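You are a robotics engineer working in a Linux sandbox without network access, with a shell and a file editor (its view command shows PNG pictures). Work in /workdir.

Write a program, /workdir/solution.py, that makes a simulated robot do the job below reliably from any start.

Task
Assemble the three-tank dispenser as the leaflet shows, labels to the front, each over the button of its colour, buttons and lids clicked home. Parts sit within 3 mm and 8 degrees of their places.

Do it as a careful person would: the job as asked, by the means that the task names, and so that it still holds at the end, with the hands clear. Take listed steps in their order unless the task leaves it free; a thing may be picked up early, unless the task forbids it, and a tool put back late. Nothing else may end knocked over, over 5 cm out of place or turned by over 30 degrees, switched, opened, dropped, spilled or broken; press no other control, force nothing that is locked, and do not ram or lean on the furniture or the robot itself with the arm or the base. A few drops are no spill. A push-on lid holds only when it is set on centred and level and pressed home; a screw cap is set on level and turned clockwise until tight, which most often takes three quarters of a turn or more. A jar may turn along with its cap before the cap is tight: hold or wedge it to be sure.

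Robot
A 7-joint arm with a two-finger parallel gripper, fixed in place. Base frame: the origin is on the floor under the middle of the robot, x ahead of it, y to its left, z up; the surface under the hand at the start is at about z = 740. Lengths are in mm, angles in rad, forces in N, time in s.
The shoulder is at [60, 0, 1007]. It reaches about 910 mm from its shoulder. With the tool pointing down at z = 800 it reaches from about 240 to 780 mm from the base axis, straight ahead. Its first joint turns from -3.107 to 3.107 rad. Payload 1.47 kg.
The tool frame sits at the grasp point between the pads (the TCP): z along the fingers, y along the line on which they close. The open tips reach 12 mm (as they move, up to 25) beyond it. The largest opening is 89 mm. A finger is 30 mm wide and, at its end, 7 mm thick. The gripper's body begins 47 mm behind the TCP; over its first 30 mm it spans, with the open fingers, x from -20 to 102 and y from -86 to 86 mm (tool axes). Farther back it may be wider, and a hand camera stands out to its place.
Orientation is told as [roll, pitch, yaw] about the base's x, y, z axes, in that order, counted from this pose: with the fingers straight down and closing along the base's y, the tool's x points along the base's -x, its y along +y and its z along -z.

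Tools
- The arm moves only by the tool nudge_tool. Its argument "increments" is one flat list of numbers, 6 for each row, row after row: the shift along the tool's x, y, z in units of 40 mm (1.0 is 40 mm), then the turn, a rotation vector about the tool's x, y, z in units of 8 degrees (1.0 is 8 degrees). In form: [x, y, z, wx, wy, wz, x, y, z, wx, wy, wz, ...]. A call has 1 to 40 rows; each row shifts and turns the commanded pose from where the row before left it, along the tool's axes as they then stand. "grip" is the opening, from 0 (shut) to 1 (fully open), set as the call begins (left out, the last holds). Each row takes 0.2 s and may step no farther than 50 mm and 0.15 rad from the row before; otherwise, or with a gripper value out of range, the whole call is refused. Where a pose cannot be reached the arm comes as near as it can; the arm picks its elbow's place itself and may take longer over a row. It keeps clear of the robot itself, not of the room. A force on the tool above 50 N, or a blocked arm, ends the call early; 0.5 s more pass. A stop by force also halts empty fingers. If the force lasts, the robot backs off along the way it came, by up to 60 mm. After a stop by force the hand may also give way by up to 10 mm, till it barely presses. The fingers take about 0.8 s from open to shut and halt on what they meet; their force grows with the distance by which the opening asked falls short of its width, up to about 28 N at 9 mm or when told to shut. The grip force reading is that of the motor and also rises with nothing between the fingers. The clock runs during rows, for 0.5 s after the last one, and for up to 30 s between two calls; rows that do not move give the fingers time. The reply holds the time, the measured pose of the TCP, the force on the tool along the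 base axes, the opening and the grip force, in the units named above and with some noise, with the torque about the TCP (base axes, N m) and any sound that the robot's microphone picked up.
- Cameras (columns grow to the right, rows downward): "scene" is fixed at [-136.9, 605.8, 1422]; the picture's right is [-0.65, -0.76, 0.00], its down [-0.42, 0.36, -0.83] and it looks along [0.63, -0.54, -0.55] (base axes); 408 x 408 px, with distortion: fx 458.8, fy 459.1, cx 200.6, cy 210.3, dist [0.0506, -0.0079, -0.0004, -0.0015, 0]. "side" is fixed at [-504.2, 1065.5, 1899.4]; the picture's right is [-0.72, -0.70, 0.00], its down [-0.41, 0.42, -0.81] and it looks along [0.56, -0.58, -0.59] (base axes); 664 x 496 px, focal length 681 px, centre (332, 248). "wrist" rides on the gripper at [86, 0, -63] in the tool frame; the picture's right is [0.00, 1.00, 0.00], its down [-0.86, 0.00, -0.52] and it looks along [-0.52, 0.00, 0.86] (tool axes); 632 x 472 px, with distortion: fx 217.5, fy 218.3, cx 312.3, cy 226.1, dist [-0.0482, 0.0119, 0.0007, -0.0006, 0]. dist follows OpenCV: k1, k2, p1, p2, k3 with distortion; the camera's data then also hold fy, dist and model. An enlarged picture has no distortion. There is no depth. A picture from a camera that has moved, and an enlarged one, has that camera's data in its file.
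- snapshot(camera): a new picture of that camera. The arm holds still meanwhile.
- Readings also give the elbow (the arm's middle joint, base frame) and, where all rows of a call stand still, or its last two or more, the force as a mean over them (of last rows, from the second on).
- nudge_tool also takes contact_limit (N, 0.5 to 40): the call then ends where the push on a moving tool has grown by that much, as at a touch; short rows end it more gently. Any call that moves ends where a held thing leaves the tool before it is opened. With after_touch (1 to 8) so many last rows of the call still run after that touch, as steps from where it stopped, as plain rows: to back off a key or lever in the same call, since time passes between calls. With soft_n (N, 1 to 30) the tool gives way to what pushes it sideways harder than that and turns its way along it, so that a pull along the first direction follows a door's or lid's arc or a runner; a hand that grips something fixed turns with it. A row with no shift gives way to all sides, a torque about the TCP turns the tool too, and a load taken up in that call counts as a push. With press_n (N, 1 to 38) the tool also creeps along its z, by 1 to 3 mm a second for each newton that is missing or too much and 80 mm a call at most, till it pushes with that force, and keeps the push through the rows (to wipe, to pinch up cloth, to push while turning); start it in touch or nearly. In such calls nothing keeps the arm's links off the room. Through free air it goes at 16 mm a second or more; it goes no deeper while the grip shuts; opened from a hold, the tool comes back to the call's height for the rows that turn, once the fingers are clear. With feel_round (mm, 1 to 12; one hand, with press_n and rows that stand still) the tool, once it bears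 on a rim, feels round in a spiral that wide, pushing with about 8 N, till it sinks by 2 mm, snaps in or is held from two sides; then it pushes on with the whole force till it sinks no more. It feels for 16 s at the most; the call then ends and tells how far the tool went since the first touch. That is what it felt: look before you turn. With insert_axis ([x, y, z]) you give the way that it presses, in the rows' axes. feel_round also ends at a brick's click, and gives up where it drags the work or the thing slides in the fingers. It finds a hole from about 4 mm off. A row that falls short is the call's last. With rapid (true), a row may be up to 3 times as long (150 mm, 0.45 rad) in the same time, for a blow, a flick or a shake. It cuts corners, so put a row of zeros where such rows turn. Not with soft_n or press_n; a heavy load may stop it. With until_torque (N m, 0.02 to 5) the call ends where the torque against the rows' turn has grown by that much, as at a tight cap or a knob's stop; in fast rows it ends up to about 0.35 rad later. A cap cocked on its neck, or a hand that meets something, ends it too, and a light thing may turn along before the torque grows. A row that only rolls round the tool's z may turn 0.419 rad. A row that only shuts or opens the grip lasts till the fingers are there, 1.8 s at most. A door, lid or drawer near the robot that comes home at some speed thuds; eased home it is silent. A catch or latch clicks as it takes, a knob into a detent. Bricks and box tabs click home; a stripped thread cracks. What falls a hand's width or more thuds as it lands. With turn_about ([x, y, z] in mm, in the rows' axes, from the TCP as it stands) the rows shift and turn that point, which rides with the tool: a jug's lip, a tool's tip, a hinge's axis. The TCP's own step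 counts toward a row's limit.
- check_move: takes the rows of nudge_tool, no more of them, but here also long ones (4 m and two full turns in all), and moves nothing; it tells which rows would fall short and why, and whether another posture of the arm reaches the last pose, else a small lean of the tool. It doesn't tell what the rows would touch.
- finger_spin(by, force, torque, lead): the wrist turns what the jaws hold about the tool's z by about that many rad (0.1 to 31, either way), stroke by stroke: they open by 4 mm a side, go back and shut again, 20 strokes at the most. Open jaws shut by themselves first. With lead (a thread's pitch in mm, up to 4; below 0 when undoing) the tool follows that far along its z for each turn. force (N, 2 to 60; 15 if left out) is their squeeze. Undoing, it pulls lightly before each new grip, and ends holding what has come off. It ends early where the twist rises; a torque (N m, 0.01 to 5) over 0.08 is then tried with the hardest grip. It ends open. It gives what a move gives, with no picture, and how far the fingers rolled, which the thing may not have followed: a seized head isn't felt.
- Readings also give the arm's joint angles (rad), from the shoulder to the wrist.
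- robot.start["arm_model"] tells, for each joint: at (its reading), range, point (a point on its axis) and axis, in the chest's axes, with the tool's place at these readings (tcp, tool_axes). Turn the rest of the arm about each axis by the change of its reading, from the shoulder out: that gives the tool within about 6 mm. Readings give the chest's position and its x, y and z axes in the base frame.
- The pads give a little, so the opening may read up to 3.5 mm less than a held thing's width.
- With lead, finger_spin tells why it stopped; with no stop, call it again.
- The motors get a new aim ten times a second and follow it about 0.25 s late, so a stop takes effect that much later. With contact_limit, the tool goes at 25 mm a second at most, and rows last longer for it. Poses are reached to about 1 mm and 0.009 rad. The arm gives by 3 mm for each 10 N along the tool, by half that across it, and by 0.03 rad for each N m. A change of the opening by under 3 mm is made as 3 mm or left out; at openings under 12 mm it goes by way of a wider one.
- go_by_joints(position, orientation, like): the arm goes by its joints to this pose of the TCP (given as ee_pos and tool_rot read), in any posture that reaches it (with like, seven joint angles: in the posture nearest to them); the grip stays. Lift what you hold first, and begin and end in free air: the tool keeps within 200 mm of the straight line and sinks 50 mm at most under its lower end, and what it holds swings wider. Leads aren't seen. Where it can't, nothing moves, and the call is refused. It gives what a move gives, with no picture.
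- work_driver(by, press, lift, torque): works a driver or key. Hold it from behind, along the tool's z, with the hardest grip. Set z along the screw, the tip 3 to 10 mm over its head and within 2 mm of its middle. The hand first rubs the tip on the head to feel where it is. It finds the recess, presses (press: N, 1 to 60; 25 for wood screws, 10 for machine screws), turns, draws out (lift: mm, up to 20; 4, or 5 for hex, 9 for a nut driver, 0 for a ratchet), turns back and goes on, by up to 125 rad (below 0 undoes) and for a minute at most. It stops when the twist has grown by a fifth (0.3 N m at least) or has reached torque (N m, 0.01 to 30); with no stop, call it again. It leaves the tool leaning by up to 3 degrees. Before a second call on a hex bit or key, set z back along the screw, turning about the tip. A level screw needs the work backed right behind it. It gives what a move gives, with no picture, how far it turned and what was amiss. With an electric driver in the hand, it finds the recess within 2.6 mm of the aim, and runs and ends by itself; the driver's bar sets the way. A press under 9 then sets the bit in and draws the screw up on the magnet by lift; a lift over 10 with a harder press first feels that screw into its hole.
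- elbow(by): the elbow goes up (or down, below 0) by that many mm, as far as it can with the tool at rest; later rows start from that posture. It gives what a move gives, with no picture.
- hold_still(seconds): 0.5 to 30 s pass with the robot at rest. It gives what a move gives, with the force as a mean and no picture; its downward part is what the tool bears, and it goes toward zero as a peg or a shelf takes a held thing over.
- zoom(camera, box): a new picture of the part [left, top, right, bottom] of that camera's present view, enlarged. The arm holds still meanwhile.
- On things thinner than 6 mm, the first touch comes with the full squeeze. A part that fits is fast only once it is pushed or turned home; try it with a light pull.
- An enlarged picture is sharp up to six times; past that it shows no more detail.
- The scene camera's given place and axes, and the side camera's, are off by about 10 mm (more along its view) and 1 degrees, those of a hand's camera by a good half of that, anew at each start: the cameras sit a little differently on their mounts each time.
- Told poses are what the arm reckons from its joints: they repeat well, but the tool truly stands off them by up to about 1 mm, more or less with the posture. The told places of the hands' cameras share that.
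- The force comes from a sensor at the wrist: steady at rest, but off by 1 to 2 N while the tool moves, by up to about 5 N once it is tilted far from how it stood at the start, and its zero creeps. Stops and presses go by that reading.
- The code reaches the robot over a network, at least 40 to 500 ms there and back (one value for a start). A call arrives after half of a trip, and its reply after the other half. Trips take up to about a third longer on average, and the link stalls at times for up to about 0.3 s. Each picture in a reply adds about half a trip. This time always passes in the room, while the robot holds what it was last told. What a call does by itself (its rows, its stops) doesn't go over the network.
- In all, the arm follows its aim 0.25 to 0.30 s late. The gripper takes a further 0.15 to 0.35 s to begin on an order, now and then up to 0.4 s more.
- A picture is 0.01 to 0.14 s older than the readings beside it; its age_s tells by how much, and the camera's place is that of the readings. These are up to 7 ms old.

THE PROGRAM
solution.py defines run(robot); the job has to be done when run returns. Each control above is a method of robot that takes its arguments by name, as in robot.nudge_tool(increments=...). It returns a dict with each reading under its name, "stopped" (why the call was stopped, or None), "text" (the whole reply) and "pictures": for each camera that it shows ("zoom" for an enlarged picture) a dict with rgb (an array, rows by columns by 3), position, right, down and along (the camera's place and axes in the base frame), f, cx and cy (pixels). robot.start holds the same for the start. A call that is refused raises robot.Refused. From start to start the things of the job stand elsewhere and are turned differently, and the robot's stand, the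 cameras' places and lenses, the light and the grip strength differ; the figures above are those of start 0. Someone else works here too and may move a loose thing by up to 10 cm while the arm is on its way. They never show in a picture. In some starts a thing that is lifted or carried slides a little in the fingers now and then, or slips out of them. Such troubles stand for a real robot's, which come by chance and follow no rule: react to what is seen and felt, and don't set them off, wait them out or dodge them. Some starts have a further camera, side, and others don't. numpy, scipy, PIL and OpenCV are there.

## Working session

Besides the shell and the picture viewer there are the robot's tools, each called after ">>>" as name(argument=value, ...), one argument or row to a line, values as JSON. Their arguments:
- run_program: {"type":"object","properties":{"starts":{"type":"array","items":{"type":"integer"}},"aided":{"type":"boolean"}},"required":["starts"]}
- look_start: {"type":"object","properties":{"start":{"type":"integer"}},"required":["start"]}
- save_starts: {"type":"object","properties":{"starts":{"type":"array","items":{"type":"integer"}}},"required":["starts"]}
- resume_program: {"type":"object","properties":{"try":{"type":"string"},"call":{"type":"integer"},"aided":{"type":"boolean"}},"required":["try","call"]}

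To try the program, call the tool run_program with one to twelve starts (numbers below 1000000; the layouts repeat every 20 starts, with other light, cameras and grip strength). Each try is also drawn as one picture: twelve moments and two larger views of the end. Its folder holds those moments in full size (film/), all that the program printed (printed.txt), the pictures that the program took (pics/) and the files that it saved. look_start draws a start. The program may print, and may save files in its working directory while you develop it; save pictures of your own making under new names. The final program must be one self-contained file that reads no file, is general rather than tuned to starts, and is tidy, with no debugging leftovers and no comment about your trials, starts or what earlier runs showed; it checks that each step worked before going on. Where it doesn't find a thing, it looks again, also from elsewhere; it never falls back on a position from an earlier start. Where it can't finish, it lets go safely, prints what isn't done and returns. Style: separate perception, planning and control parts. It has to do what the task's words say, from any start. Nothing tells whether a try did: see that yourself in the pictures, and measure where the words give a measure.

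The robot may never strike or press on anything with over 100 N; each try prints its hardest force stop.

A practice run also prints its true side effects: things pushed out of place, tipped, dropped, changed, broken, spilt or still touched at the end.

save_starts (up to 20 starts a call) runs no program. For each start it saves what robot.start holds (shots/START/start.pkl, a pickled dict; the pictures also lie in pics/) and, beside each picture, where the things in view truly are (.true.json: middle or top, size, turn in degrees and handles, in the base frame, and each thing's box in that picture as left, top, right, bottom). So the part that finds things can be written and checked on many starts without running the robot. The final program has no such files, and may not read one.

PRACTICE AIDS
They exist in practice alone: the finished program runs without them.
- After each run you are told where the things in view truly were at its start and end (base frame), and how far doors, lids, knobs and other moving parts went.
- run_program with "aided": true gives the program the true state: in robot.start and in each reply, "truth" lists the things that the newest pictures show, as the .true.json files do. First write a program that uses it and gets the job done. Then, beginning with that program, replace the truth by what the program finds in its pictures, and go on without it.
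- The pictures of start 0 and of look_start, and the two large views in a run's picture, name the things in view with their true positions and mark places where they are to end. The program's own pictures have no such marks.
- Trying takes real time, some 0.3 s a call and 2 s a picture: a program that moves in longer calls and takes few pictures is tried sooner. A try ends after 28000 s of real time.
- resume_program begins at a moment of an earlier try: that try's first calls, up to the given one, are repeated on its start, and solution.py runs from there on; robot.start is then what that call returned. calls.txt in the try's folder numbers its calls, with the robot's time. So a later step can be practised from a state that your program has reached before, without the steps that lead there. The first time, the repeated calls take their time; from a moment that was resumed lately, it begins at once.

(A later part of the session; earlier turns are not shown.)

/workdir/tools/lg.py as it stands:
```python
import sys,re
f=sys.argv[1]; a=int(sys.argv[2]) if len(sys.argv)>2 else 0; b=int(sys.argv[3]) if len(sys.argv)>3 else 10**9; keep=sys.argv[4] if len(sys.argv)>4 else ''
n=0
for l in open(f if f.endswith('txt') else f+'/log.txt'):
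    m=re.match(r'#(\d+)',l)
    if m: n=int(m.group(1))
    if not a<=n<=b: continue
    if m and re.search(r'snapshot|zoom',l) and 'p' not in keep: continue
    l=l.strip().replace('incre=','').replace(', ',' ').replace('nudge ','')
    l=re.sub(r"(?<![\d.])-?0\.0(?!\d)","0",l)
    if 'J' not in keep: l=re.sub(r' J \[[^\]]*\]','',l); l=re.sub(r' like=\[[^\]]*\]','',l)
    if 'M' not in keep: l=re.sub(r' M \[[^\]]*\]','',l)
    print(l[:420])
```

```bash
cd /workdir; grep -v "^#" runs/017_start0/log.txt | cut -c1-210 | head -110
```

```text
SURVEY [('tray', [406.0, 250.0], np.float64(0.62)), ('tank', [626.0, 260.0], np.float64(0.79)), ('tank', [542.0, 375.0], np.float64(0.71)), ('tank', [510.0, 134.0], np.float64(0.7)), ('lid', [387.0, -177.0], np
CAL [ 1.29  4.64  5.18  0.2   0.25 -0.44] [ 86.35   0.04 -63.9 ] [550.91 -55.55 740.54] -0.020977283064995102 [101.17  24.1  -56.58]
===== tray 1
PICK lid [ 386.59 -177.05  740.54] cost 0.0 gap 31.5 [ 386.59 -177.05  777.54    0.     -0.    134.13]
TROUBLE tray 1 the arm fell short of its aim
===== tray 1
SURVEY [('tray', [406.0, 250.0], np.float64(0.57)), ('tank', [510.0, 134.0], np.float64(0.9)), ('tank', [626.0, 260.0], np.float64(0.82)), ('tank', [542.0, 375.0], np.float64(0.73)), ('lid', [439.0, -431.0], np
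PICK lid [ 386.57 -177.28  740.54] cost 0.0 gap 31.5 [ 386.57 -177.28  777.54    0.     -0.    134.11]
  seen (np.float64(0.83), 1.0, 0.56, 0.01) [ 0.8   0.13 -0.   -0.    0.    0.26]
  seen (np.float64(0.91), 1.0, 0.58, 0.01) [-0.4   0.06 -0.   -0.   -0.   -0.06]
  gripped 0.88 251 [-0.14  0.13  0.14  0.    0.23  0.03]
ASIDE lid [ 341.93 -238.97  740.54]
  hold 0.96 251 [-0.35 -0.13  0.31 -0.02 -0.08  0.03]
PICK valve [445.14 -61.64 740.54] cost 0.0 gap 26 [445.14 -61.64 808.46  -0.     0.   149.99]
  seen (np.float64(0.9), 1.0, 0.09, 0.01) [ 0.4 -0.2  0.   0.   0.   0. ]
  seen (np.float64(0.95), 1.0, -0.29, 0.01) [ 0.04  0.    0.   -0.    0.    0.  ]
  gripped 0.91 116 [-0.57 -0.1   0.46 -0.29  0.17  0.05]
ASIDE valve [671.99 -59.08 740.54]
  hold 0.93 117 [-0.39  0.06  0.08  0.13  0.28  0.  ]
PICK valve [ 359.95 -106.09  740.54] cost 0.1 gap 26 [ 359.95 -106.09  808.46   -0.      0.    149.99]
TROUBLE tray 1 the arm fell short of its aim
===== tray 1
SURVEY [('tray', [406.0, 250.0], np.float64(0.57)), ('tank', [509.0, 134.0], np.float64(0.9)), ('tank', [626.0, 260.0], np.float64(0.83)), ('tank', [542.0, 375.0], np.float64(0.72)), ('lid', [439.0, -431.0], np
PICK valve [ 359.76 -106.22  740.54] cost 0.1 gap 26 [ 359.76 -106.22  808.46   -0.      0.    149.99]
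  seen (np.float64(0.87), 1.0, 0.15, 0.01) [0.07 0.07 0.   0.   0.   0.  ]
  seen (np.float64(0.86), 1.0, -0.21, 0.01) [ 0.37 -0.1   0.    0.    0.   -0.  ]
  gripped 0.84 114 [ 0.43  0.39 -0.14  0.23  0.11  0.03]
ASIDE valve [ 536.89 -374.04  740.54]
  hold 0.87 114 [-0.61 -0.02  0.04  0.08  0.21 -0.  ]
PICK tray [406.16 249.99 740.54] cost 0.0 gap 28 [341.16 250.33 768.5    0.     0.    -0.29]
  seen (np.float64(0.89), 1.0, 0.52, 0.01) [-2.56  2.68 -0.    0.   -0.    0.57]
  seen (np.float64(0.87), 1.0, 0.52, 0.01) [-0.24  0.1   0.    0.   -0.   -0.02]
  gripped 0.65 210 [-0.51  0.06  0.38  0.11  0.29 -0.25]
  hold 0.73 207 [-0.28  0.19  0.26 -0.04 -0.26  0.1 ]
  seat 0.92 19 [ 0.04 -0.5   0.07 -0.    0.    0.01]
  felt [ 5.63 -0.41  1.51]
  driven: short 1.4 force 32.2 clicks 0 side [ 1.43 -0.51  1.81]
  seat 0.8 659 [ 0.07  0.18 -0.14  0.   -0.   -0.07]
  placed tray 0.89 292 [-1.08 -0.54  0.36  0.16  0.06 -0.02]
===== button 0
PICK button [ 382.39 -329.25  740.54] cost 0.0 gap 40 [ 375.85 -331.73  768.4    -0.      0.     20.77]
TROUBLE button 0 the arm fell short of its aim
===== button 0
SURVEY [('tank', [626.0, 260.0], np.float64(0.82)), ('tank', [509.0, 135.0], np.float64(0.77)), ('tank', [542.0, 375.0], np.float64(0.73)), ('lid', [440.0, -431.0], np.float64(0.84)), ('lid', [344.0, -240.0], n
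PICK button [ 382.37 -329.28  740.54] cost 0.0 gap 40 [ 375.82 -331.76  768.4     0.      0.     20.7 ]
TROUBLE button 0 the arm fell short of its aim
===== button 0
SURVEY [('tank', [509.0, 134.0], np.float64(0.91)), ('tank', [625.0, 260.0], np.float64(0.83)), ('tank', [542.0, 375.0], np.float64(0.7)), ('lid', [344.0, -240.0], np.float64(0.84)), ('lid', [440.0, -431.0], np
PICK button [ 382.3  -329.08  740.54] cost 0.0 gap 40 [ 375.74 -331.53  768.4     0.      0.     20.52]
  seen (np.float64(0.99), 1.0, -0.2, 0.34) [ 0.    0.08  0.   -0.   -0.    0.85]
  seen (np.float64(0.99), 1.0, -0.18, 0.35) [-0.11  0.25 -0.   -0.   -0.    0.13]
  gripped 0.95 73 [-0.76 -0.24 -0.09  0.11 -0.12  0.66]
  hold 1.0 57 [ 0.19  0.07 -0.01 -0.   -0.82  0.01]
  seat 0.94 178 [-0.22  0.12 -0.09 -0.    0.   -0.02]
  felt [ 1.48 -0.21  0.21]
  driven: short 0.2 force 19.4 clicks 1 side [0.18 0.19 0.21]
  seat 0.86 448 [ 0.11 -0.03 -0.28 -0.   -0.    0.07]
  placed button 0.99 78 [-0.15  0.28 -0.13  0.02  0.1   0.03]
===== button 1
PICK button [ 438.22 -315.03  740.54] cost 0.0 gap 40 [ 431.23 -315.44  768.4    -0.     -0.      3.37]
TROUBLE button 1 the arm fell short of its aim
===== button 1
SURVEY [('tank', [509.0, 134.0], np.float64(0.9)), ('tank', [625.0, 260.0], np.float64(0.83)), ('tank', [542.0, 375.0], np.float64(0.72)), ('lid', [343.0, -240.0], np.float64(0.84)), ('lid', [440.0, -431.0], np
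PICK button [ 438.23 -315.03  740.54] cost 0.0 gap 40 [ 431.24 -315.41  768.4    -0.     -0.      3.06]
TROUBLE button 1 the arm fell short of its aim
===== button 1
SURVEY [('tank', [510.0, 134.0], np.float64(0.9)), ('tank', [626.0, 260.0], np.float64(0.81)), ('tank', [542.0, 375.0], np.float64(0.72)), ('lid', [344.0, -240.0], np.float64(0.83)), ('lid', [440.0, -431.0], np
PICK button [ 438.32 -315.01  740.54] cost 0.0 gap 40 [ 431.33 -315.41  768.4    -0.     -0.      3.26]
  seen (np.float64(0.99), 1.0, -0.11, 0.3) [-0.3   0.23  0.   -0.   -0.    0.57]
  seen (np.float64(0.99), 1.0, -0.21, 0.34) [-0.06  0.17  0.   -0.   -0.    0.23]
  gripped 0.97 71 [ 0.06 -0.16 -0.61  0.23 -0.    0.18]
  hold 1.0 54 [ 0.47  0.07 -0.24 -0.   -0.81  0.01]
  seat 0.93 181 [ 0.04 -0.03  0.27 -0.    0.    0.01]
  felt [ 1.43 -0.14  0.62]
  driven: short -0.1 force 18.9 clicks 1 side [-0.07 -0.14  0.52]
  seat 0.9 254 [-0.    0.08 -0.23  0.   -0.   -0.01]
  placed button 1.0 82 [-0.14 -0.05 -0.22 -0.17 -0.07  0.14]
===== button 2
PICK button [ 417.44 -247.11  740.54] cost 0.24 gap 40 [ 410.63 -245.47  768.4    -0.     -0.    -13.51]
  seen (np.float64(0.99), 1.0, 0.05, 0.31) [-0.55 -0.21  0.   -0.   -0.    0.33]
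  seen (np.float64(0.99), 1.0, 0.06, 0.32) [-0.05  0.09  0.   -0.   -0.   -0.05]
  gripped 0.95 70 [ 0.28 -0.22  1.08 -0.11  0.11  0.36]
  hold 1.0 55 [ 0.39  0.07 -0.14  0.01 -0.86 -0.  ]
  seat 0.92 198 [-0.08 -0.09  0.19  0.    0.    0.01]
  felt [1.49 0.12 0.45]
  driven: short -1.5 force 34.9 clicks 1 side [-1.51  0.02  0.25]
  seat 0.83 418 [ 0.23  0.01 -0.48  0.   -0.   -0.1 ]
  placed button 0.97 82 [-0.45  0.01  0.42  0.5  -0.2  -0.05]
===== valve 0
PICK valve [673.92 -58.61 740.54] cost 0.0 gap 26 [673.92 -58.61 808.46  -0.    -0.   104.99]
  seen (np.float64(0.91), 1.0, 0.07, 0.01) [ 0.25  1.48  0.   -0.    0.    0.  ]
  seen (np.float64(0.95), 1.0, -0.14, 0.01) [ 0.37 -0.04  0.   -0.    0.    0.  ]
  gripped 0.9 110 [ 0.92 -0.41  0.26 -0.29 -0.23  0.28]
  hold 0.86 93 [-0.73  0.02  0.54 -0.07  0.18  0.  ]
  seat 0.79 468 [-0.26  0.08 -0.21 -0.   -0.    0.09]
  felt [-0.07 -0.6  -0.65]
  driven: short 0.6 force 7.4 clicks 0 side [ 0.03 -0.6  -0.65]
  seat 0.8 485 [ 0.19 -0.09 -0.32 -0.   -0.    0.23]
  placed valve 0.92 162 [-0.25 -0.36  0.74  0.04 -0.07 -0.14]
===== valve 1
PICK valve [ 536.74 -375.    740.54] cost 0.0 gap 26 [ 536.74 -375.    808.46   -0.     -0.    119.99]
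TROUBLE valve 1 the arm fell short of its aim
===== valve 1
CRASH Traceback (most recent call last):
  File "solution.py", line 1942, in run
    try: _run(Spy(robot))
         ~~~~^^^^^^^^^^^^
  File "solution.py", line 1890, in run
    job.assemble()
    ~~~~~~~~~~~~^^
```

```bash
cd /workdir && python3 - <<'E'
import re
L=open('runs/017_start0/log.txt').read().split('\n')
def short(l):
    m=re.match(r"(#\d+) (\w+) (.*?)-> (\S+) (\[.*?\]) (\[.*?\]) F .* J (\[.*?\])(.*)",l)
    return (f"{m[1]} {m[2]} {m[3][:50]} t{m[4]} {m[5]} {m[6]} J{m[7]} {m[8][:200]}".replace(', ',' ') if m else l[:120])
n=0
for i,l in enumerate(L):
    if 'fell short' in l and n<3:
        n+=1; print('\n'.join(short(x) for x in L[i-5:i+1])); print()
print('\n'.join(short(x) for x in L[:44] if 'nudge' in x or 'elbow' in x or 'check' in x or 'zoom' in x and 'pictures' in x))
print(L[-2]); print([l for l in L[:8] if 'zoom' in l][0][-200:])
E
```

```text
CAL [ 1.29  4.64  5.18  0.2   0.25 -0.44] [ 86.35   0.04 -63.9 ] [550.91 -55.55 740.54] -0.020977283064995102 [101.17  2
===== tray 1
PICK lid [ 386.59 -177.05  740.54] cost 0.0 gap 31.5 [ 386.59 -177.05  777.54    0.     -0.    134.13]
#76 nudge incre=[-96.8 -47.3 5.8 0.3 -0.1 225.9 33]  t119.6 [386.7 -177.6 880.2] [0.0 0.1 134.1] J[-1.57 -0.4 1.05 2.51 0.45 0.89 -0.04]  
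#77 elbow by=150  t121.2 [386.8 -177.6 880.1] [0.0 0.1 134.1] J[-1.08 -0.24 0.58 2.52 0.18 0.83 0.17]   out of reach approached as far as the arm can:row 1
TROUBLE tray 1 the arm fell short of its aim

#163 nudge incre=[0.2 -0.1 24.0 0.0 0.0 0.0 13] conta=3 t250.5 [673.1 -58.4 808.1] [0.5 -0.2 70.0] J[0.27 0.73 -0.47 1.54 0.39 0.97 1.6]  stopped in row 11: the force on the tool changed by as much as was ask
#164 nudge incre=[0.0 0.0 0.0 0.0 0.0 0.0 1] grip=0.24  t251.8 [673.2 -58.4 808.1] [0.5 -0.2 70.0] J[0.27 0.73 -0.47 1.54 0.39 0.97 1.6]  
PICK valve [ 359.95 -106.09  740.54] cost 0.1 gap 26 [ 359.95 -106.09  808.46   -0.      0.    149.99]
#166 nudge incre=[-42.0 290.0 -71.0 0.4 0.5 -80.0 17]  t256.5 [359.5 -105.5 879.0] [-0.3 -0.1 149.9] J[0.24 -0.47 -0.59 2.69 -0.33 0.88 0.44]  
#167 elbow by=150  t257.8 [359.1 -106.2 879.0] [-0.2 -0.1 149.8] J[0.09 -0.44 -0.44 2.7 -0.23 0.86 0.37]   out of reach approached as far as the arm can:row 1
TROUBLE tray 1 the arm fell short of its aim

===== button 0
PICK button [ 382.39 -329.25  740.54] cost 0.0 gap 40 [ 375.85 -331.73  768.4    -0.      0.     20.77]
#284 nudge incre=[-57.9 26.8 15.9 -0.0 0.0 281.5 40]  t442.0 [394.7 -284.8 880.6] [-0.4 -0.1 78.2] J[0.41 0.03 -1.12 2.29 0.04 0.83 1.04]  
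#285 nudge incre=[47.2 -12.2 0.0 -0.0 0.0 57.7 9]  t444.7 [375.4 -331.7 881.0] [0.0 -0.3 20.7] J[0.44 0.24 -1.29 2.21 0.31 0.88 1.74]  
#286 elbow by=150  t446.0 [375.5 -331.2 880.7] [0.0 -0.3 20.8] J[0.28 0.16 -1.12 2.22 0.19 0.86 1.82]   out of reach approached as far as the arm can:row 1
TROUBLE button 0 the arm fell short of its aim

#1 nudge incre=[0.0 0.0 0.0 0.0 0.0 0.0 1] grip=1.0  t1.0 [359.3 156.0 1102.8] [0.1 -0.2 -0.1] J[1.14 -0.55 -0.47 2.09 -0.24 1.55 -2.4]  
#3 nudge incre=[126.2 8.6 41.8 -47.0 31.0 171.2 28]  t7.8 [361.6 357.1 1096.3] [-0.2 30.9 -179.9] J[0.43 -0.33 0.55 2.1 -0.31 1.03 1.1]  
#4 elbow by=150  t8.9 [361.6 356.9 1096.3] [-0.2 30.9 -179.8] J[0.43 -0.33 0.55 2.1 -0.31 1.03 1.1]   out of reach approached as far as the arm can:row 1
#6 nudge incre=[4.4 -6.2 3.2 -0.3 0.1 0.1 3]  t10.7 [366.2 362.8 1095.1] [0.2 31.2 179.8] J[0.41 -0.3 0.57 2.08 -0.34 1.03 1.13]  
#7 elbow by=150  t11.8 [366.1 362.8 1095.1] [0.2 31.2 179.9] J[0.41 -0.3 0.57 2.08 -0.34 1.03 1.13]   out of reach approached as far as the arm can:row 1
#9 nudge incre=[6.4 -6.8 3.0 0.3 -0.2 -0.2 3]  t13.6 [373.2 369.5 1096.3] [-0.2 30.9 -179.8] J[0.41 -0.26 0.57 2.05 -0.35 1.03 1.12]  
#10 elbow by=150  t14.7 [373.1 369.4 1096.3] [-0.2 30.9 -179.8] J[0.41 -0.27 0.57 2.05 -0.35 1.03 1.12]   out of reach approached as far as the arm can:row 1
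#12 nudge incre=[5.1 -6.6 3.6 -0.3 0.1 0.1 3]  t16.5 [379.9 376.5 1095.0] [0.3 31.1 -179.7] J[0.4 -0.22 0.59 2.01 -0.38 1.04 1.14]  
#13 elbow by=150  t17.6 [379.8 376.5 1095.2] [0.3 31.1 -179.7] J[0.4 -0.22 0.59 2.02 -0.38 1.04 1.14]   out of reach approached as far as the arm can:row 1
#15 nudge incre=[20.9 234.3 12.5 0.2 -0.1 0.2 10]  t20.8 [404.2 141.8 1095.8] [-0.2 30.8 179.7] J[0.43 -0.74 0.07 2.49 -0.24 0.93 0.6]  
#19 nudge incre=[6.1 262.2 3.7 0.0 0.0 0.0 11]  t25.2 [410.8 -120.5 1095.9] [0.1 30.9 179.9] J[0.26 -0.9 -0.5 2.49 -0.37 0.95 -0.04]  
#20 elbow by=150  t26.7 [411.1 -120.3 1095.5] [0.2 30.8 179.9] J[-0.12 -0.79 -0.24 2.51 -0.0 0.89 -0.33]   out of reach approached as far as the arm can:row 1
#22 nudge incre=[31.4 10.3 18.4 0.3 0.2 -0.2 4]  t28.6 [446.7 -130.3 1095.9] [-0.3 31.1 -179.8] J[-0.08 -0.65 -0.27 2.43 0.02 0.83 -0.35]  
#26 nudge incre=[-73.5 204.2 -44.1 0.0 0.0 0.0 10]  t32.7 [362.2 -334.9 1094.7] [-0.3 31.1 -179.8] J[-0.06 -0.52 -0.79 2.17 0.05 0.98 -0.87]  
#27 elbow by=150  t34.1 [362.4 -334.9 1095.9] [-0.2 31.1 -179.8] J[-0.48 -0.38 -0.47 2.16 0.31 1.02 -1.08]   out of reach approached as far as the arm can:row 1
#29 nudge incre=[8.2 9.8 5.0 -0.3 -0.1 0.1 3]  t35.9 [371.3 -344.5 1095.0] [-0.2 31.1 -179.9] J[-0.46 -0.34 -0.49 2.12 0.34 1.02 -1.09]  
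#33 nudge incre=[-8.4 220.9 -5.1 -0.0 0.0 0.0 9]  t39.7 [362.7 -565.6 1095.2] [-0.2 31.0 -179.8] J[-0.81 0.51 -0.68 1.2 0.86 1.48 -1.48]  
#34 elbow by=150  t41.1 [362.2 -564.8 1095.2] [-0.1 31.1 -179.8] J[-0.97 0.46 -0.42 1.22 0.72 1.41 -1.43]   out of reach approached as far as the arm can:row 1
#36 nudge incre=[-20.1 -39.6 -12.8 -0.2 -0.1 0.1 4]  t43.0 [338.8 -525.2 1096.0] [0.2 30.7 179.9] J[-0.9 0.26 -0.44 1.48 0.65 1.32 -1.45]  
#40 nudge incre=[236.6 -343.2 142.2 -0.4 0.0 0.7 20]  t50.8 [617.9 -184.6 1094.8] [0.0 30.8 179.4] J[-0.34 -0.0 -0.04 1.87 0.26 0.78 -0.5]  
#44 nudge incre=[-0.0 -160.0 -0.0 -0.0 0.0 -0.0 9]  t54.6 [619.6 -24.5 1094.9] [0.0 30.9 179.3] J[-0.2 -0.12 0.14 2.01 0.06 0.71 -0.07]  
#48 nudge incre=[0.0 -190.0 0.0 -0.0 0.0 0.0 10]  t58.6 [623.1 165.8 1094.8] [-0.1 30.8 179.2] J[-0.04 -0.0 0.37 1.88 -0.25 0.77 0.48]  
#52 nudge incre=[46.4 232.1 93.1 -24.4 -26.0 75.2 15]  t63.7 [554.9 -100.3 1010.0] [0.1 4.8 99.4] J[-0.27 0.07 0.11 1.84 -0.09 1.21 1.28]  
#55 nudge incre=[-5.9 -41.4 -0.5 15.7 0.0 -179.3 27]  t70.8 [539.0 -36.8 1009.6] [-0.1 5.3 -80.6] J[-0.31 0.03 0.2 1.87 0.09 1.26 -1.88]  
#58 nudge incre=[-9.9 -62.8 -0.9 7.0 -0.0 -79.7 13]  t76.7 [499.2 -93.1 1009.7] [0.0 5.1 -0.5] J[-1.49 1.0 1.89 1.85 -0.89 1.75 -2.64]  
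#59 elbow by=150  t78.3 [499.3 -93.2 1009.6] [-0.1 5.1 -0.5] J[-1.74 0.34 1.71 1.92 -0.35 1.38 -3.06]   out of reach approached as far as the arm can:row 1
#61 nudge incre=[33.1 0.9 -51.9 -0.1 -0.1 -0.1 4]  t80.3 [471.0 -92.1 1064.4] [0.2 5.0 -0.6] J[-1.81 0.58 1.95 1.85 -0.51 1.62 -2.9]  
END real 741 cpu 100Traceback (most recent call last):
  File "<stdin>", line 11, in <module>
IndexError: list index out of range
```

```bash
cd /workdir && cat > tools/post.py <<'E'
import re,sys
for l in open(sys.argv[1]+'/log.txt'):
    m=re.match(r"#(\d+) (\w+) (.*?)-> (\S+) (\[.*?\]) (\[.*?\]) F .* J (\[.*?\])(.*)",l)
    if m and int(sys.argv[2])<=int(m[1])<=int(sys.argv[3]):
        r=re.search(r'incre=\[(.*?)\]',m[3])
        if m[2]!='nudge' or (r and float(r[1].split(',')[-1])>=12 and 'conta' not in m[3]): print(f"#{m[1]} {m[2]} {[round(x) for x in eval(m[5])]} {[round(x) for x in eval(m[6])]} J{m[7]}".replace(', ',' '))
    elif l.startswith(('  check','  NOWAY')) : print(l[:260].rstrip())
E
python3 tools/post.py runs/017_start0 60 720 | grep -v "109[456]\]" | head -70; python3 tools/post.py runs/017_start5 50 720 | grep -v "109[456]\]" | head -40; grep -m1 zoom runs/017_start5/log.txt; cat runs/017_start5/calls.txt | head -8 | cut -c1-200
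```

```text
#65 elbow [445 -1 988] [0 -12 -1] J[-2.92 0.47 2.94 2.48 -0.12 0.92 -3.03]
#76 nudge [387 -178 880] [0 0 134] J[-1.57 -0.4 1.05 2.51 0.45 0.89 -0.04]
#77 elbow [387 -178 880] [0 0 134] J[-1.08 -0.24 0.58 2.52 0.18 0.83 0.17]
#94 nudge [411 126 1097] [0 31 180] J[-0.26 -0.89 0.51 2.48 0.37 0.95 0.06]
#95 elbow [412 125 1097] [0 31 180] J[0.15 -0.78 0.23 2.5 -0.02 0.89 0.37]
#111 nudge [608 165 1097] [0 31 -180] J[0.44 -0.06 -0.09 1.93 -0.26 0.77 0.48]
#123 elbow [577 -177 1097] [0 31 -180] J[0.17 -0.17 -0.52 2.02 0.16 0.76 -0.46]
#132 nudge [387 -178 868] [0 0 134] J[-0.13 -0.18 -0.37 2.54 -0.09 0.78 0.37]
#143 nudge [342 -239 795] [0 0 0] J[-0.21 0.01 -0.5 2.61 0.02 0.52 2.42]
#149 nudge [446 -61 880] [0 0 150] J[0.26 -0.14 -0.41 2.46 -0.08 0.83 0.43]
#160 nudge [673 -58 823] [0 0 70] J[0.28 0.71 -0.48 1.54 0.38 1.0 1.6]
#166 nudge [360 -106 879] [0 0 150] J[0.24 -0.47 -0.59 2.69 -0.33 0.88 0.44]
#167 elbow [359 -106 879] [0 0 150] J[0.09 -0.44 -0.44 2.7 -0.23 0.86 0.37]
#172 nudge [398 -529 1097] [0 31 -180] J[-0.46 0.51 -1.02 1.34 0.97 1.46 -1.48]
#173 elbow [398 -528 1098] [0 31 -180] J[-0.82 0.36 -0.46 1.36 0.69 1.32 -1.37]
#187 nudge [408 126 1097] [0 31 -180] J[-0.25 -0.9 0.5 2.49 0.36 0.95 0.06]
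#188 elbow [408 125 1097] [0 31 -180] J[0.15 -0.79 0.23 2.51 -0.02 0.9 0.36]
#195 elbow [397 337 1097] [0 31 -180] J[0.23 -0.35 0.63 2.11 -0.25 0.96 0.97]
#198 elbow [401 340 1097] [0 31 -180] J[0.71 -0.26 0.22 2.08 -0.44 1.02 1.11]
#219 elbow [546 -167 1097] [0 31 180] J[0.26 -0.3 -0.59 2.13 0.02 0.76 -0.35]
#224 nudge [359 -105 867] [0 0 150] J[-0.24 -0.37 -0.1 2.72 -0.04 0.8 0.22]
#236 nudge [536 -374 826] [0 0 0] J[-0.41 0.62 -0.31 1.62 0.22 0.93 2.34]
#242 nudge [391 89 880] [0 0 -94] J[0.19 -0.31 0.07 2.62 0.02 0.82 -1.26]
#243 nudge [340 251 880] [0 0 0] J[0.56 -0.19 0.17 2.51 0.03 0.82 -2.43]
#255 nudge [367 -56 785] [0 -1 0] J[0.68 -0.21 -0.94 2.81 -0.37 0.47 -3.06]
#284 nudge [395 -285 881] [0 0 78] J[0.41 0.03 -1.12 2.29 0.04 0.83 1.04]
#286 elbow [376 -331 881] [0 0 21] J[0.28 0.16 -1.12 2.22 0.19 0.86 1.82]
#291 nudge [396 -529 1097] [0 31 180] J[-0.65 0.4 -0.69 1.36 0.78 1.35 -1.41]
#292 elbow [396 -529 1097] [0 31 180] J[-0.86 0.35 -0.41 1.37 0.66 1.3 -1.36]
#306 nudge [409 125 1098] [0 31 -180] J[-0.24 -0.9 0.5 2.5 0.36 0.95 0.05]
#311 elbow [395 337 1098] [0 31 -180] J[0.45 -0.31 0.44 2.11 -0.34 0.99 1.04]
#317 nudge [607 164 1097] [0 31 180] J[0.23 -0.06 0.11 1.93 -0.25 0.77 0.48]
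#329 nudge [376 -332 868] [0 0 20] J[-0.31 0.11 -0.51 2.23 0.07 0.82 1.92]
#330 elbow [376 -332 868] [0 0 20] J[-0.31 0.11 -0.51 2.23 0.07 0.82 1.92]
#335 nudge [398 -529 1097] [0 31 -180] J[-0.87 0.36 -0.4 1.36 0.67 1.31 -1.37]
#347 nudge [410 126 1097] [0 31 -180] J[-0.24 -0.9 0.5 2.49 0.36 0.95 0.06]
#348 elbow [410 126 1097] [0 31 -180] J[0.16 -0.78 0.22 2.5 -0.02 0.9 0.36]
#364 nudge [607 164 1098] [0 31 180] J[0.48 -0.06 -0.13 1.94 -0.27 0.76 0.5]
#373 elbow [606 -187 1098] [0 31 180] J[0.32 -0.05 -0.69 1.91 0.23 0.77 -0.5]
#376 elbow [577 -176 1097] [0 31 -180] J[0.3 -0.18 -0.65 2.02 0.11 0.76 -0.42]
#384 nudge [376 -331 866] [0 0 21] J[-0.58 0.1 -0.23 2.24 0.04 0.81 1.94]
#397 nudge [475 27 841] [0 0 -1] J[1.45 0.13 -1.39 2.41 0.21 0.71 3.06]
#412 elbow [495 24 921] [0 -8 0] J[2.1 0.31 -2.08 2.37 0.36 0.81 2.92]
#417 nudge [431 -315 880] [0 0 3] J[0.39 0.38 -1.17 2.09 0.44 0.95 2.06]
#418 elbow [431 -315 880] [0 0 3] J[-0.13 0.19 -0.59 2.1 0.14 0.88 2.28]
#443 elbow [398 337 1098] [0 31 180] J[0.2 -0.35 0.66 2.11 -0.23 0.96 0.96]
#464 nudge [428 -316 866] [0 0 3] J[-0.03 0.24 -0.7 2.12 0.2 0.86 2.24]
#465 elbow [428 -316 866] [0 0 3] J[-0.03 0.24 -0.7 2.12 0.2 0.86 2.23]
#499 nudge [608 164 1097] [0 31 -180] J[0.49 -0.06 -0.15 1.93 -0.26 0.78 0.48]
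#508 elbow [608 -186 1097] [0 31 -180] J[0.23 -0.04 -0.6 1.9 0.23 0.78 -0.5]
#517 elbow [516 -157 1097] [0 31 180] J[-0.06 -0.38 -0.3 2.23 0.12 0.77 -0.43]
#519 nudge [430 -316 868] [0 0 3] J[-0.55 0.18 -0.16 2.12 0.04 0.84 2.36]
#531 nudge [473 -56 840] [0 0 0] J[-0.18 0.03 0.04 2.41 -0.01 0.7 3.02]
#563 nudge [474 -135 838] [0 0 0] J[-0.22 0.09 -0.1 2.35 0.02 0.71 2.81]
#585 nudge [674 -59 880] [0 0 105] J[-0.15 0.58 0.07 1.5 -0.04 1.06 1.24]
#596 nudge [551 24 920] [0 0 0] J[0.96 0.21 -0.96 2.02 0.21 1.01 3.04]
#615 nudge [537 -375 882] [0 0 120] J[1.72 -0.84 -2.06 1.52 -0.77 1.24 0.82]
#616 elbow [538 -375 882] [0 0 120] J[2.27 -0.55 -2.88 1.55 -0.16 1.06 0.48]
#622 elbow [396 -529 1097] [0 31 180] J[1.52 -0.37 -2.56 1.39 0.3 1.19 -1.18]
#634 elbow [397 -313 1097] [0 31 180] J[1.71 0.36 -2.73 2.13 0.68 1.13 -1.25]
#645 nudge [418 -100 1098] [0 31 180] J[1.71 1.05 -2.53 2.42 1.0 1.4 -1.06]
#646 elbow [418 -101 1098] [0 31 180] J[1.76 1.02 -2.55 2.43 0.96 1.35 -1.03]
#655 elbow [525 -128 1097] [0 31 180] J[2.57 0.38 -2.93 2.23 0.36 0.79 -0.54]
#673 elbow [401 340 1097] [0 31 180] J[2.04 1.62 -2.33 1.99 1.28 1.74 -0.03]
#681 nudge [607 164 1097] [0 31 180] J[1.5 1.33 -2.11 1.84 1.41 1.51 -0.44]
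#682 elbow [606 164 1097] [0 31 180] J[1.84 0.67 -1.83 1.9 0.73 0.92 -0.17]
#687 elbow [606 -27 1097] [0 31 180] J[2.44 0.2 -2.54 2.05 0.23 0.72 -0.2]
#693 elbow [562 -23 1097] [0 31 -180] J[2.46 0.37 -2.59 2.19 0.36 0.75 -0.31]
#696 elbow [540 -23 1097] [0 31 180] J[2.67 0.41 -2.78 2.25 0.29 0.76 -0.25]
#699 elbow [607 -186 1097] [0 31 -180] J[2.22 0.04 -2.61 1.9 0.3 0.8 -0.55]
#52 nudge [559 -95 1009] [0 5 100] J[-0.25 0.08 0.1 1.83 -0.1 1.2 1.28]
#55 nudge [542 -31 1008] [0 5 -80] J[-0.3 0.04 0.2 1.87 0.08 1.26 -1.87]
#58 nudge [503 -89 1008] [0 5 1] J[-1.46 1.03 1.89 1.84 -0.91 1.77 -2.64]
#59 elbow [503 -89 1007] [0 5 0] J[-1.7 0.37 1.69 1.91 -0.37 1.39 -3.05]
#65 elbow [450 1 986] [0 -12 0] J[-2.61 0.49 2.66 2.46 -0.3 0.94 -2.91]
#68 elbow [410 -1 1029] [0 -12 1] J[-2.72 0.66 2.8 2.47 -0.26 1.11 -2.93]
#71 elbow [361 0 1082] [0 -12 0] J[-2.79 0.82 2.92 2.42 -0.21 1.33 -2.94]
#80 elbow [404 6 879] [0 0 -60] J[-0.64 -0.38 0.66 2.62 0.3 0.85 -2.32]
#129 nudge [403 6 866] [0 0 -60] J[-0.09 -0.27 0.11 2.64 0.04 0.77 -2.1]
#140 nudge [356 170 824] [0 0 0] J[0.28 -0.17 0.26 2.69 0.07 0.62 -2.66]
#146 nudge [488 323 880] [0 0 165] J[0.39 0.32 0.28 1.9 -0.12 0.93 1.0]
#157 nudge [365 -28 794] [0 0 6] J[0.09 -0.18 -0.19 2.82 -0.07 0.51 3.0]
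#193 nudge [473 25 838] [0 0 0] J[1.45 0.14 -1.39 2.42 0.21 0.71 3.05]
#212 elbow [494 25 921] [0 -8 0] J[2.25 0.25 -2.22 2.37 0.27 0.8 3.0]
#217 nudge [380 -392 879] [0 0 9] J[1.29 -0.41 -2.09 2.02 -0.44 0.95 2.4]
#218 elbow [380 -392 878] [0 0 9] J[1.98 -0.23 -2.85 2.04 -0.08 0.89 2.15]
#7 zoom [6, 57, 322, 293] T drip tray [441.0, 337.0, 752.0] rel [-98.7, 24.7, 341.5] yaw 74.0 tilt 0 
1 0.9 s nudge_tool
2 1.1 s check_move
3 7.4 s nudge_tool
4 8.6 s elbow
5 8.9 s check_move
6 10.1 s nudge_tool
7 10.3 s zoom
8 10.5 s zoom
```

```bash
cd /workdir && python3 tools/lg.py runs/017_start0 254 280 M | cut -c1-200; python3 tools/lg.py runs/017_start5 156 180 M | cut -c1-200
```

```text
#255 [-27.1 -308.1 -16.8 0.2 -0.5 0 25] -> 396.6 [367.1 -55.8 785.0] [0 -0.7 0.3] F [0.7 0.2 -0.7] M [0 0.13 0.02] gap 14.0 27.6
hold 0.73 207 [-0.28  0.19  0.26 -0.04 -0.26  0.1 ]
seat 0.92 19 [ 0.04 -0.5   0.07 -0.    0.    0.01]
#257 [-0.4 -0.6 -0.1 0 0.3 0.1 1] -> 398.2 [367.5 -56.1 784.8] [0.4 -0.3 0.3] F [0.9 0.2 -0.9] M [-0.02 0.16 0.01] gap 14.0 28.0
#258 [0 0 0 0 0 0 2] -> 399.4 [367.5 -56.1 784.8] [0.4 -0.3 0.3] F [0.72 0.28 -0.8] M [-0.01 0.13 0.01] gap 14.0 27.7
#259 [-94.0 -0.2 2.0 0 0 0 12] conta=6.0 -> 404.0 [460.9 -55.1 782.4] [0.1 -0.4 0.2] F [0.5 0.2 -0.7] M [-0.01 0.1 0.02] gap 14.0 27.9
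#260 [-0.8 -0.8 -0.3 0.1 0.2 0 1] -> 405.0 [461.4 -55.8 783.3] [0.1 -0.4 0.3] F [0.3 0.1 -0.9] M [0 0.07 0.01] gap 14.0 28.1
#261 [-0.5 -0.4 0.2 0.1 0.2 0.1 1] -> 406.1 [461.8 -56.1 783.0] [-0.3 0 0.3] F [0.5 0.1 -0.8] M [0 0.11 0.01] gap 14.0 28.1
#262 [1.2 1.2 9.1 -0.2 -0.5 -0.1 2] conta=6.0 -> 407.3 [462.0 -56.4 776.6] [-1.0 -0.8 0.3] F [0.5 -0.7 4.1] M [-0.52 -0.08 -0.02] gap 14.0 27.8
#263 [-0.2 0 2.7 -0.9 0.8 0.1 1] -> 408.4 [462.6 -56.2 776.3] [-0.6 -0.4 0.1] F [-1.7 -0.4 11.3] M [-0.62 -0.2 -0.05] gap 14.5 27.8
#264 [0.4 -0.2 2.4 -0.6 0.4 0 1] -> 409.4 [463.3 -56.1 776.3] [0.1 -0.3 -0.1] F [-2.2 -0.6 16.3] M [-0.69 -0.33 -0.04] gap 14.8 27.7
#265 [1.1 -0.3 2.4 0.2 0.3 -0.2 1] -> 410.4 [463.2 -56.3 775.1] [0.2 -0.1 0.2] F [-3.4 0.4 19.3] M [-0.57 -0.43 -0.15] gap 14.8 27.2
#266 [0.6 -0.1 0.7 0.2 0.1 0.1 1] -> 411.5 [463.1 -56.3 774.7] [0.2 -0.2 0.2] F [-1.6 -0.5 18.4] M [-0.54 -0.42 -0.13] gap 14.8 28.4
#267 [0.5 -0.1 0.5 0.2 0.1 0.1 1] -> 412.5 [462.9 -56.2 773.5] [-0.2 -0.3 0.1] F [-0.1 1.1 17.8] M [-0.42 -0.46 -0.1] gap 14.5 28.2
#268 [-9.3 0 -0.3 0 0 0 4] conta=5.0 -> 413.9 [462.6 -56.0 772.4] [-0.2 0.2 0.1] F [0.2 0.9 -0.8] M [0 0.09 0.03] gap 14.0 27.8 stopped in row 3: the force on the tool changed by as much as was aske
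felt [ 5.63 -0.41  1.51]
#269 [-3.0 0.1 0 0 0 0 3] -> 415.3 [466.1 -55.8 772.9] [-0.3 0.2 0] F [-0.24 0.25 -1.02] M [-0.01 0.13 0] gap 14.0 27.5
#270 [-3.0 0 0 0 0 0 3] -> 416.8 [466.3 -55.7 772.0] [-0.3 0.3 0] F [-6.16 -0.44 0.6] M [-0.03 0.06 0.01] gap 14.0 28.0
#271 [-3.0 -0.2 -0.3 0 0 0 3] -> 418.2 [466.4 -55.7 771.5] [-0.3 0.5 0] F [-13.26 0.13 2.8] M [-0.06 -0.01 0.01] gap 14.0 27.7
#272 [-3.0 0 -0.7 0 0 0 3] -> 419.7 [466.5 -55.6 771.5] [-0.4 0.7 0] F [-18.52 -0.36 4.76] M [-0.08 0.08 0.05] gap 14.0 28.1
#273 [-3.0 -0.1 -1.1 0 0 0 3] -> 421.1 [466.6 -55.6 771.5] [-0.4 1.0 0] F [-22.1 0.01 4.66] M [-0.11 0.1 0.01] gap 14.0 27.9
#274 [-3.0 -0.1 -1.1 0 0 0 3] -> 422.5 [466.6 -55.7 771.7] [-0.4 1.6 0] F [-27.64 0.42 5.61] M [-0.11 0.28 -0.01] gap 14.0 28.3
#275 [-3.0 0 -1.3 0 0 0 3] -> 424.0 [466.9 -55.7 771.7] [-0.4 2.1 -0.1] F [-31.52 0 3.12] M [-0.08 0.41 0.01] gap 14.0 28.0
#276 [13.3 0.5 4.2 0.2 1.6 0.2 3] -> 425.4 [466.9 -55.7 771.7] [-0.4 2.2 -0.1] F [-7.82 -0.58 -1.43] M [0.02 0.27 0.01] gap 14.0 27.9
#277 [2.1 -0.2 0.2 0 0 0 3] -> 426.9 [466.8 -55.8 771.7] [-0.3 1.9 -0.1] F [-4.08 0.58 -1.38] M [-0.01 0.2 0.06] gap 14.0 27.9
#278 [1.2 0.1 0.2 0 0 0 3] -> 428.3 [466.8 -55.9 772.1] [-0.2 1.7 -0.1] F [-1.92 1.04 -1.54] M [0.1 0.16 -0.01] gap 14.0 28.1
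driven: short 1.4 force 32.2 clicks 0 side [ 1.43 -0.51  1.81]
#279 [0 0 0 0 0 0 1] grip=0.26 -> 429.8 [467.5 -56.6 773.0] [-0.5 1.3 -0.1] F [-0.21 0.42 -0.6] M [0.01 0.06 0.01] gap 23.2 0.1
#157 [222.5 9.4 -25.7 -0.4 0.3 158.9 40] -> 218.8 [365.3 -28.2 794.3] [0.1 0.4 5.5] F [0.3 0.3 -0.5] M [-0.05 0.1 0] gap 14.0 27.9
#158 [-0.5 -27.4 8.9 0 0 5.3 3] -> 220.1 [367.5 -56.1 785.3] [0.2 0.1 0.4] F [0.4 0 -0.7] M [0.01 0.11 0.01] gap 14.0 28.5
hold 0.69 200 [ 0.1   0.05 -0.22  0.   -0.15  0.05]
seat 0.9 16 [ 0.42 -0.05 -0.11  0.   -0.   -0.01]
#160 [-0.4 0 -0.3 0 0.2 0.1 1] -> 221.2 [367.5 -55.9 785.5] [0.2 0.1 0.5] F [0.3 0 -0.6] M [0.01 0.09 0.01] gap 14.0 28.2
#161 [0 0 0 0 0 0 2] -> 222.3 [367.4 -55.9 785.4] [0.2 0.1 0.5] F [0.33 0.06 -0.61] M [-0.01 0.1 0.01] gap 14.0 27.6
#162 [-94.0 -0.1 1.3 0 0 0 12] conta=6.0 -> 226.7 [461.5 -54.8 784.1] [0.2 0.3 0] F [0.3 0 -0.6] M [0 0.09 0.01] gap 14.0 28.0
#163 [0.3 -0.3 0.3 0.1 0.1 0 1] -> 227.5 [461.3 -54.9 784.2] [0.2 0.3 0] F [0.4 0.1 -0.5] M [0 0.11 0.01] gap 14.0 27.9
#164 [0.2 -0.2 0.4 0.1 0.1 0 1] -> 228.4 [460.6 -55.6 783.8] [-0.5 0.5 0] F [0.2 -0.1 -0.7] M [0.01 0.07 0.02] gap 14.0 27.9
#165 [-0.2 0.2 0.1 -0.3 0 0 1] -> 229.3 [461.0 -55.2 783.2] [0.2 0.4 0] F [0.3 -0.2 -0.6] M [0.04 0.07 0.01] gap 14.0 28.2
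#166 [-0.5 0.2 8.2 0 -0.1 0 2] conta=6.0 -> 230.3 [461.3 -55.1 775.2] [0.2 0.4 0] F [0.2 -0.1 -0.7] M [0.01 0.08 0.01] gap 14.0 27.9
#167 [0.2 -0.1 0.4 0.1 0 0 1] -> 231.2 [461.0 -55.2 775.1] [0.2 0.4 0] F [0.3 0 -0.6] M [0 0.09 0] gap 14.0 27.8
#168 [0 0 0.3 0.1 0 0 1] -> 232.1 [461.0 -55.2 774.9] [-0.2 0.2 0] F [0.3 0.2 -0.6] M [-0.04 0.08 0.01] gap 14.0 28.0
#169 [-9.9 0 -0.1 0 0 0 4] conta=5.0 -> 233.6 [464.9 -55.1 774.4] [-0.2 0.3 0] F [0.2 0 -0.7] M [0.01 0.09 0] gap 14.0 27.6 stopped in row 4: the force on the tool changed by as much as was aske
felt [ 2.02 -0.14  0.18]
#170 [-3.0 0 0 0 0 0 3] -> 234.9 [464.9 -55.2 773.5] [-0.1 0.4 0] F [-5.71 -0.58 1.45] M [-0.01 -0.07 0.02] gap 14.0 28.0
#171 [-3.0 -0.1 -0.4 0 0 0 3] -> 236.2 [465.0 -55.1 773.4] [-0.1 0.6 0] F [-11.16 0.56 4.1] M [-0.02 -0.14 0.01] gap 14.0 28.1
#172 [-3.0 0.1 -1.0 0 0 0 3] -> 237.5 [465.2 -55.1 773.5] [-0.1 1.0 0] F [-15.08 -0.45 2.78] M [0.04 -0.04 0.05] gap 14.0 27.4
#173 [-3.0 -0.1 -0.7 0 0 0 3] -> 238.8 [465.4 -55.1 773.3] [-0.1 1.3 0] F [-20.3 1.09 5.6] M [0.03 0.11 -0.01] gap 14.0 27.8
#174 [-3.0 0.2 -1.3 0 0 0 3] -> 240.1 [465.5 -54.8 773.4] [0 1.8 -0.1] F [-23.68 0.08 3.94] M [0.02 0.16 0.07] gap 14.0 27.5
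#175 [11.5 0.2 3.5 -0.1 1.2 0.1 3] -> 241.3 [465.5 -54.8 773.4] [0 1.8 -0.1] F [-5.14 -0.91 0.63] M [0.19 0.26 0.08] gap 14.0 27.6
#176 [1.4 -0.2 -0.3 0 0 0 3] -> 242.6 [465.5 -55.0 773.9] [-0.1 1.8 -0.1] F [-2.47 0.55 -0.45] M [0.01 0.14 0] gap 14.0 27.9
driven: short 1.4 force 24.0 clicks 0 side [ 1.42 -0.24  0.68]
#177 [0 0 0 0 0 0 1] grip=0.26 -> 243.9 [466.9 -55.4 775.0] [0.1 1.3 -0.1] F [-0.71 0.23 -0.14] M [-0.01 0.03 0] gap 23.1 0.1
#179 [-17.7 0 -121.6 0 -1.5 0 6] -> 245.9 [487.8 -54.6 895.9] [-0.1 0.1 0.3] F [0.2 0.3 0.1] M [-0.03 0.04 0] gap 23.1 0
seat 0.84 662 [ 0.06  0.02 -0.28  0.   -0.   -0.03]
placed tray 0.9 282 [-1.05 -0.1   0.3   0.17  0.34  0.09]
===== button 0
PICK button [ 408.94 -311.25  739.84] cost 0.18 gap 40 [ 402.69 -308.08  767.7    -0.     -0.    -26.87]
```

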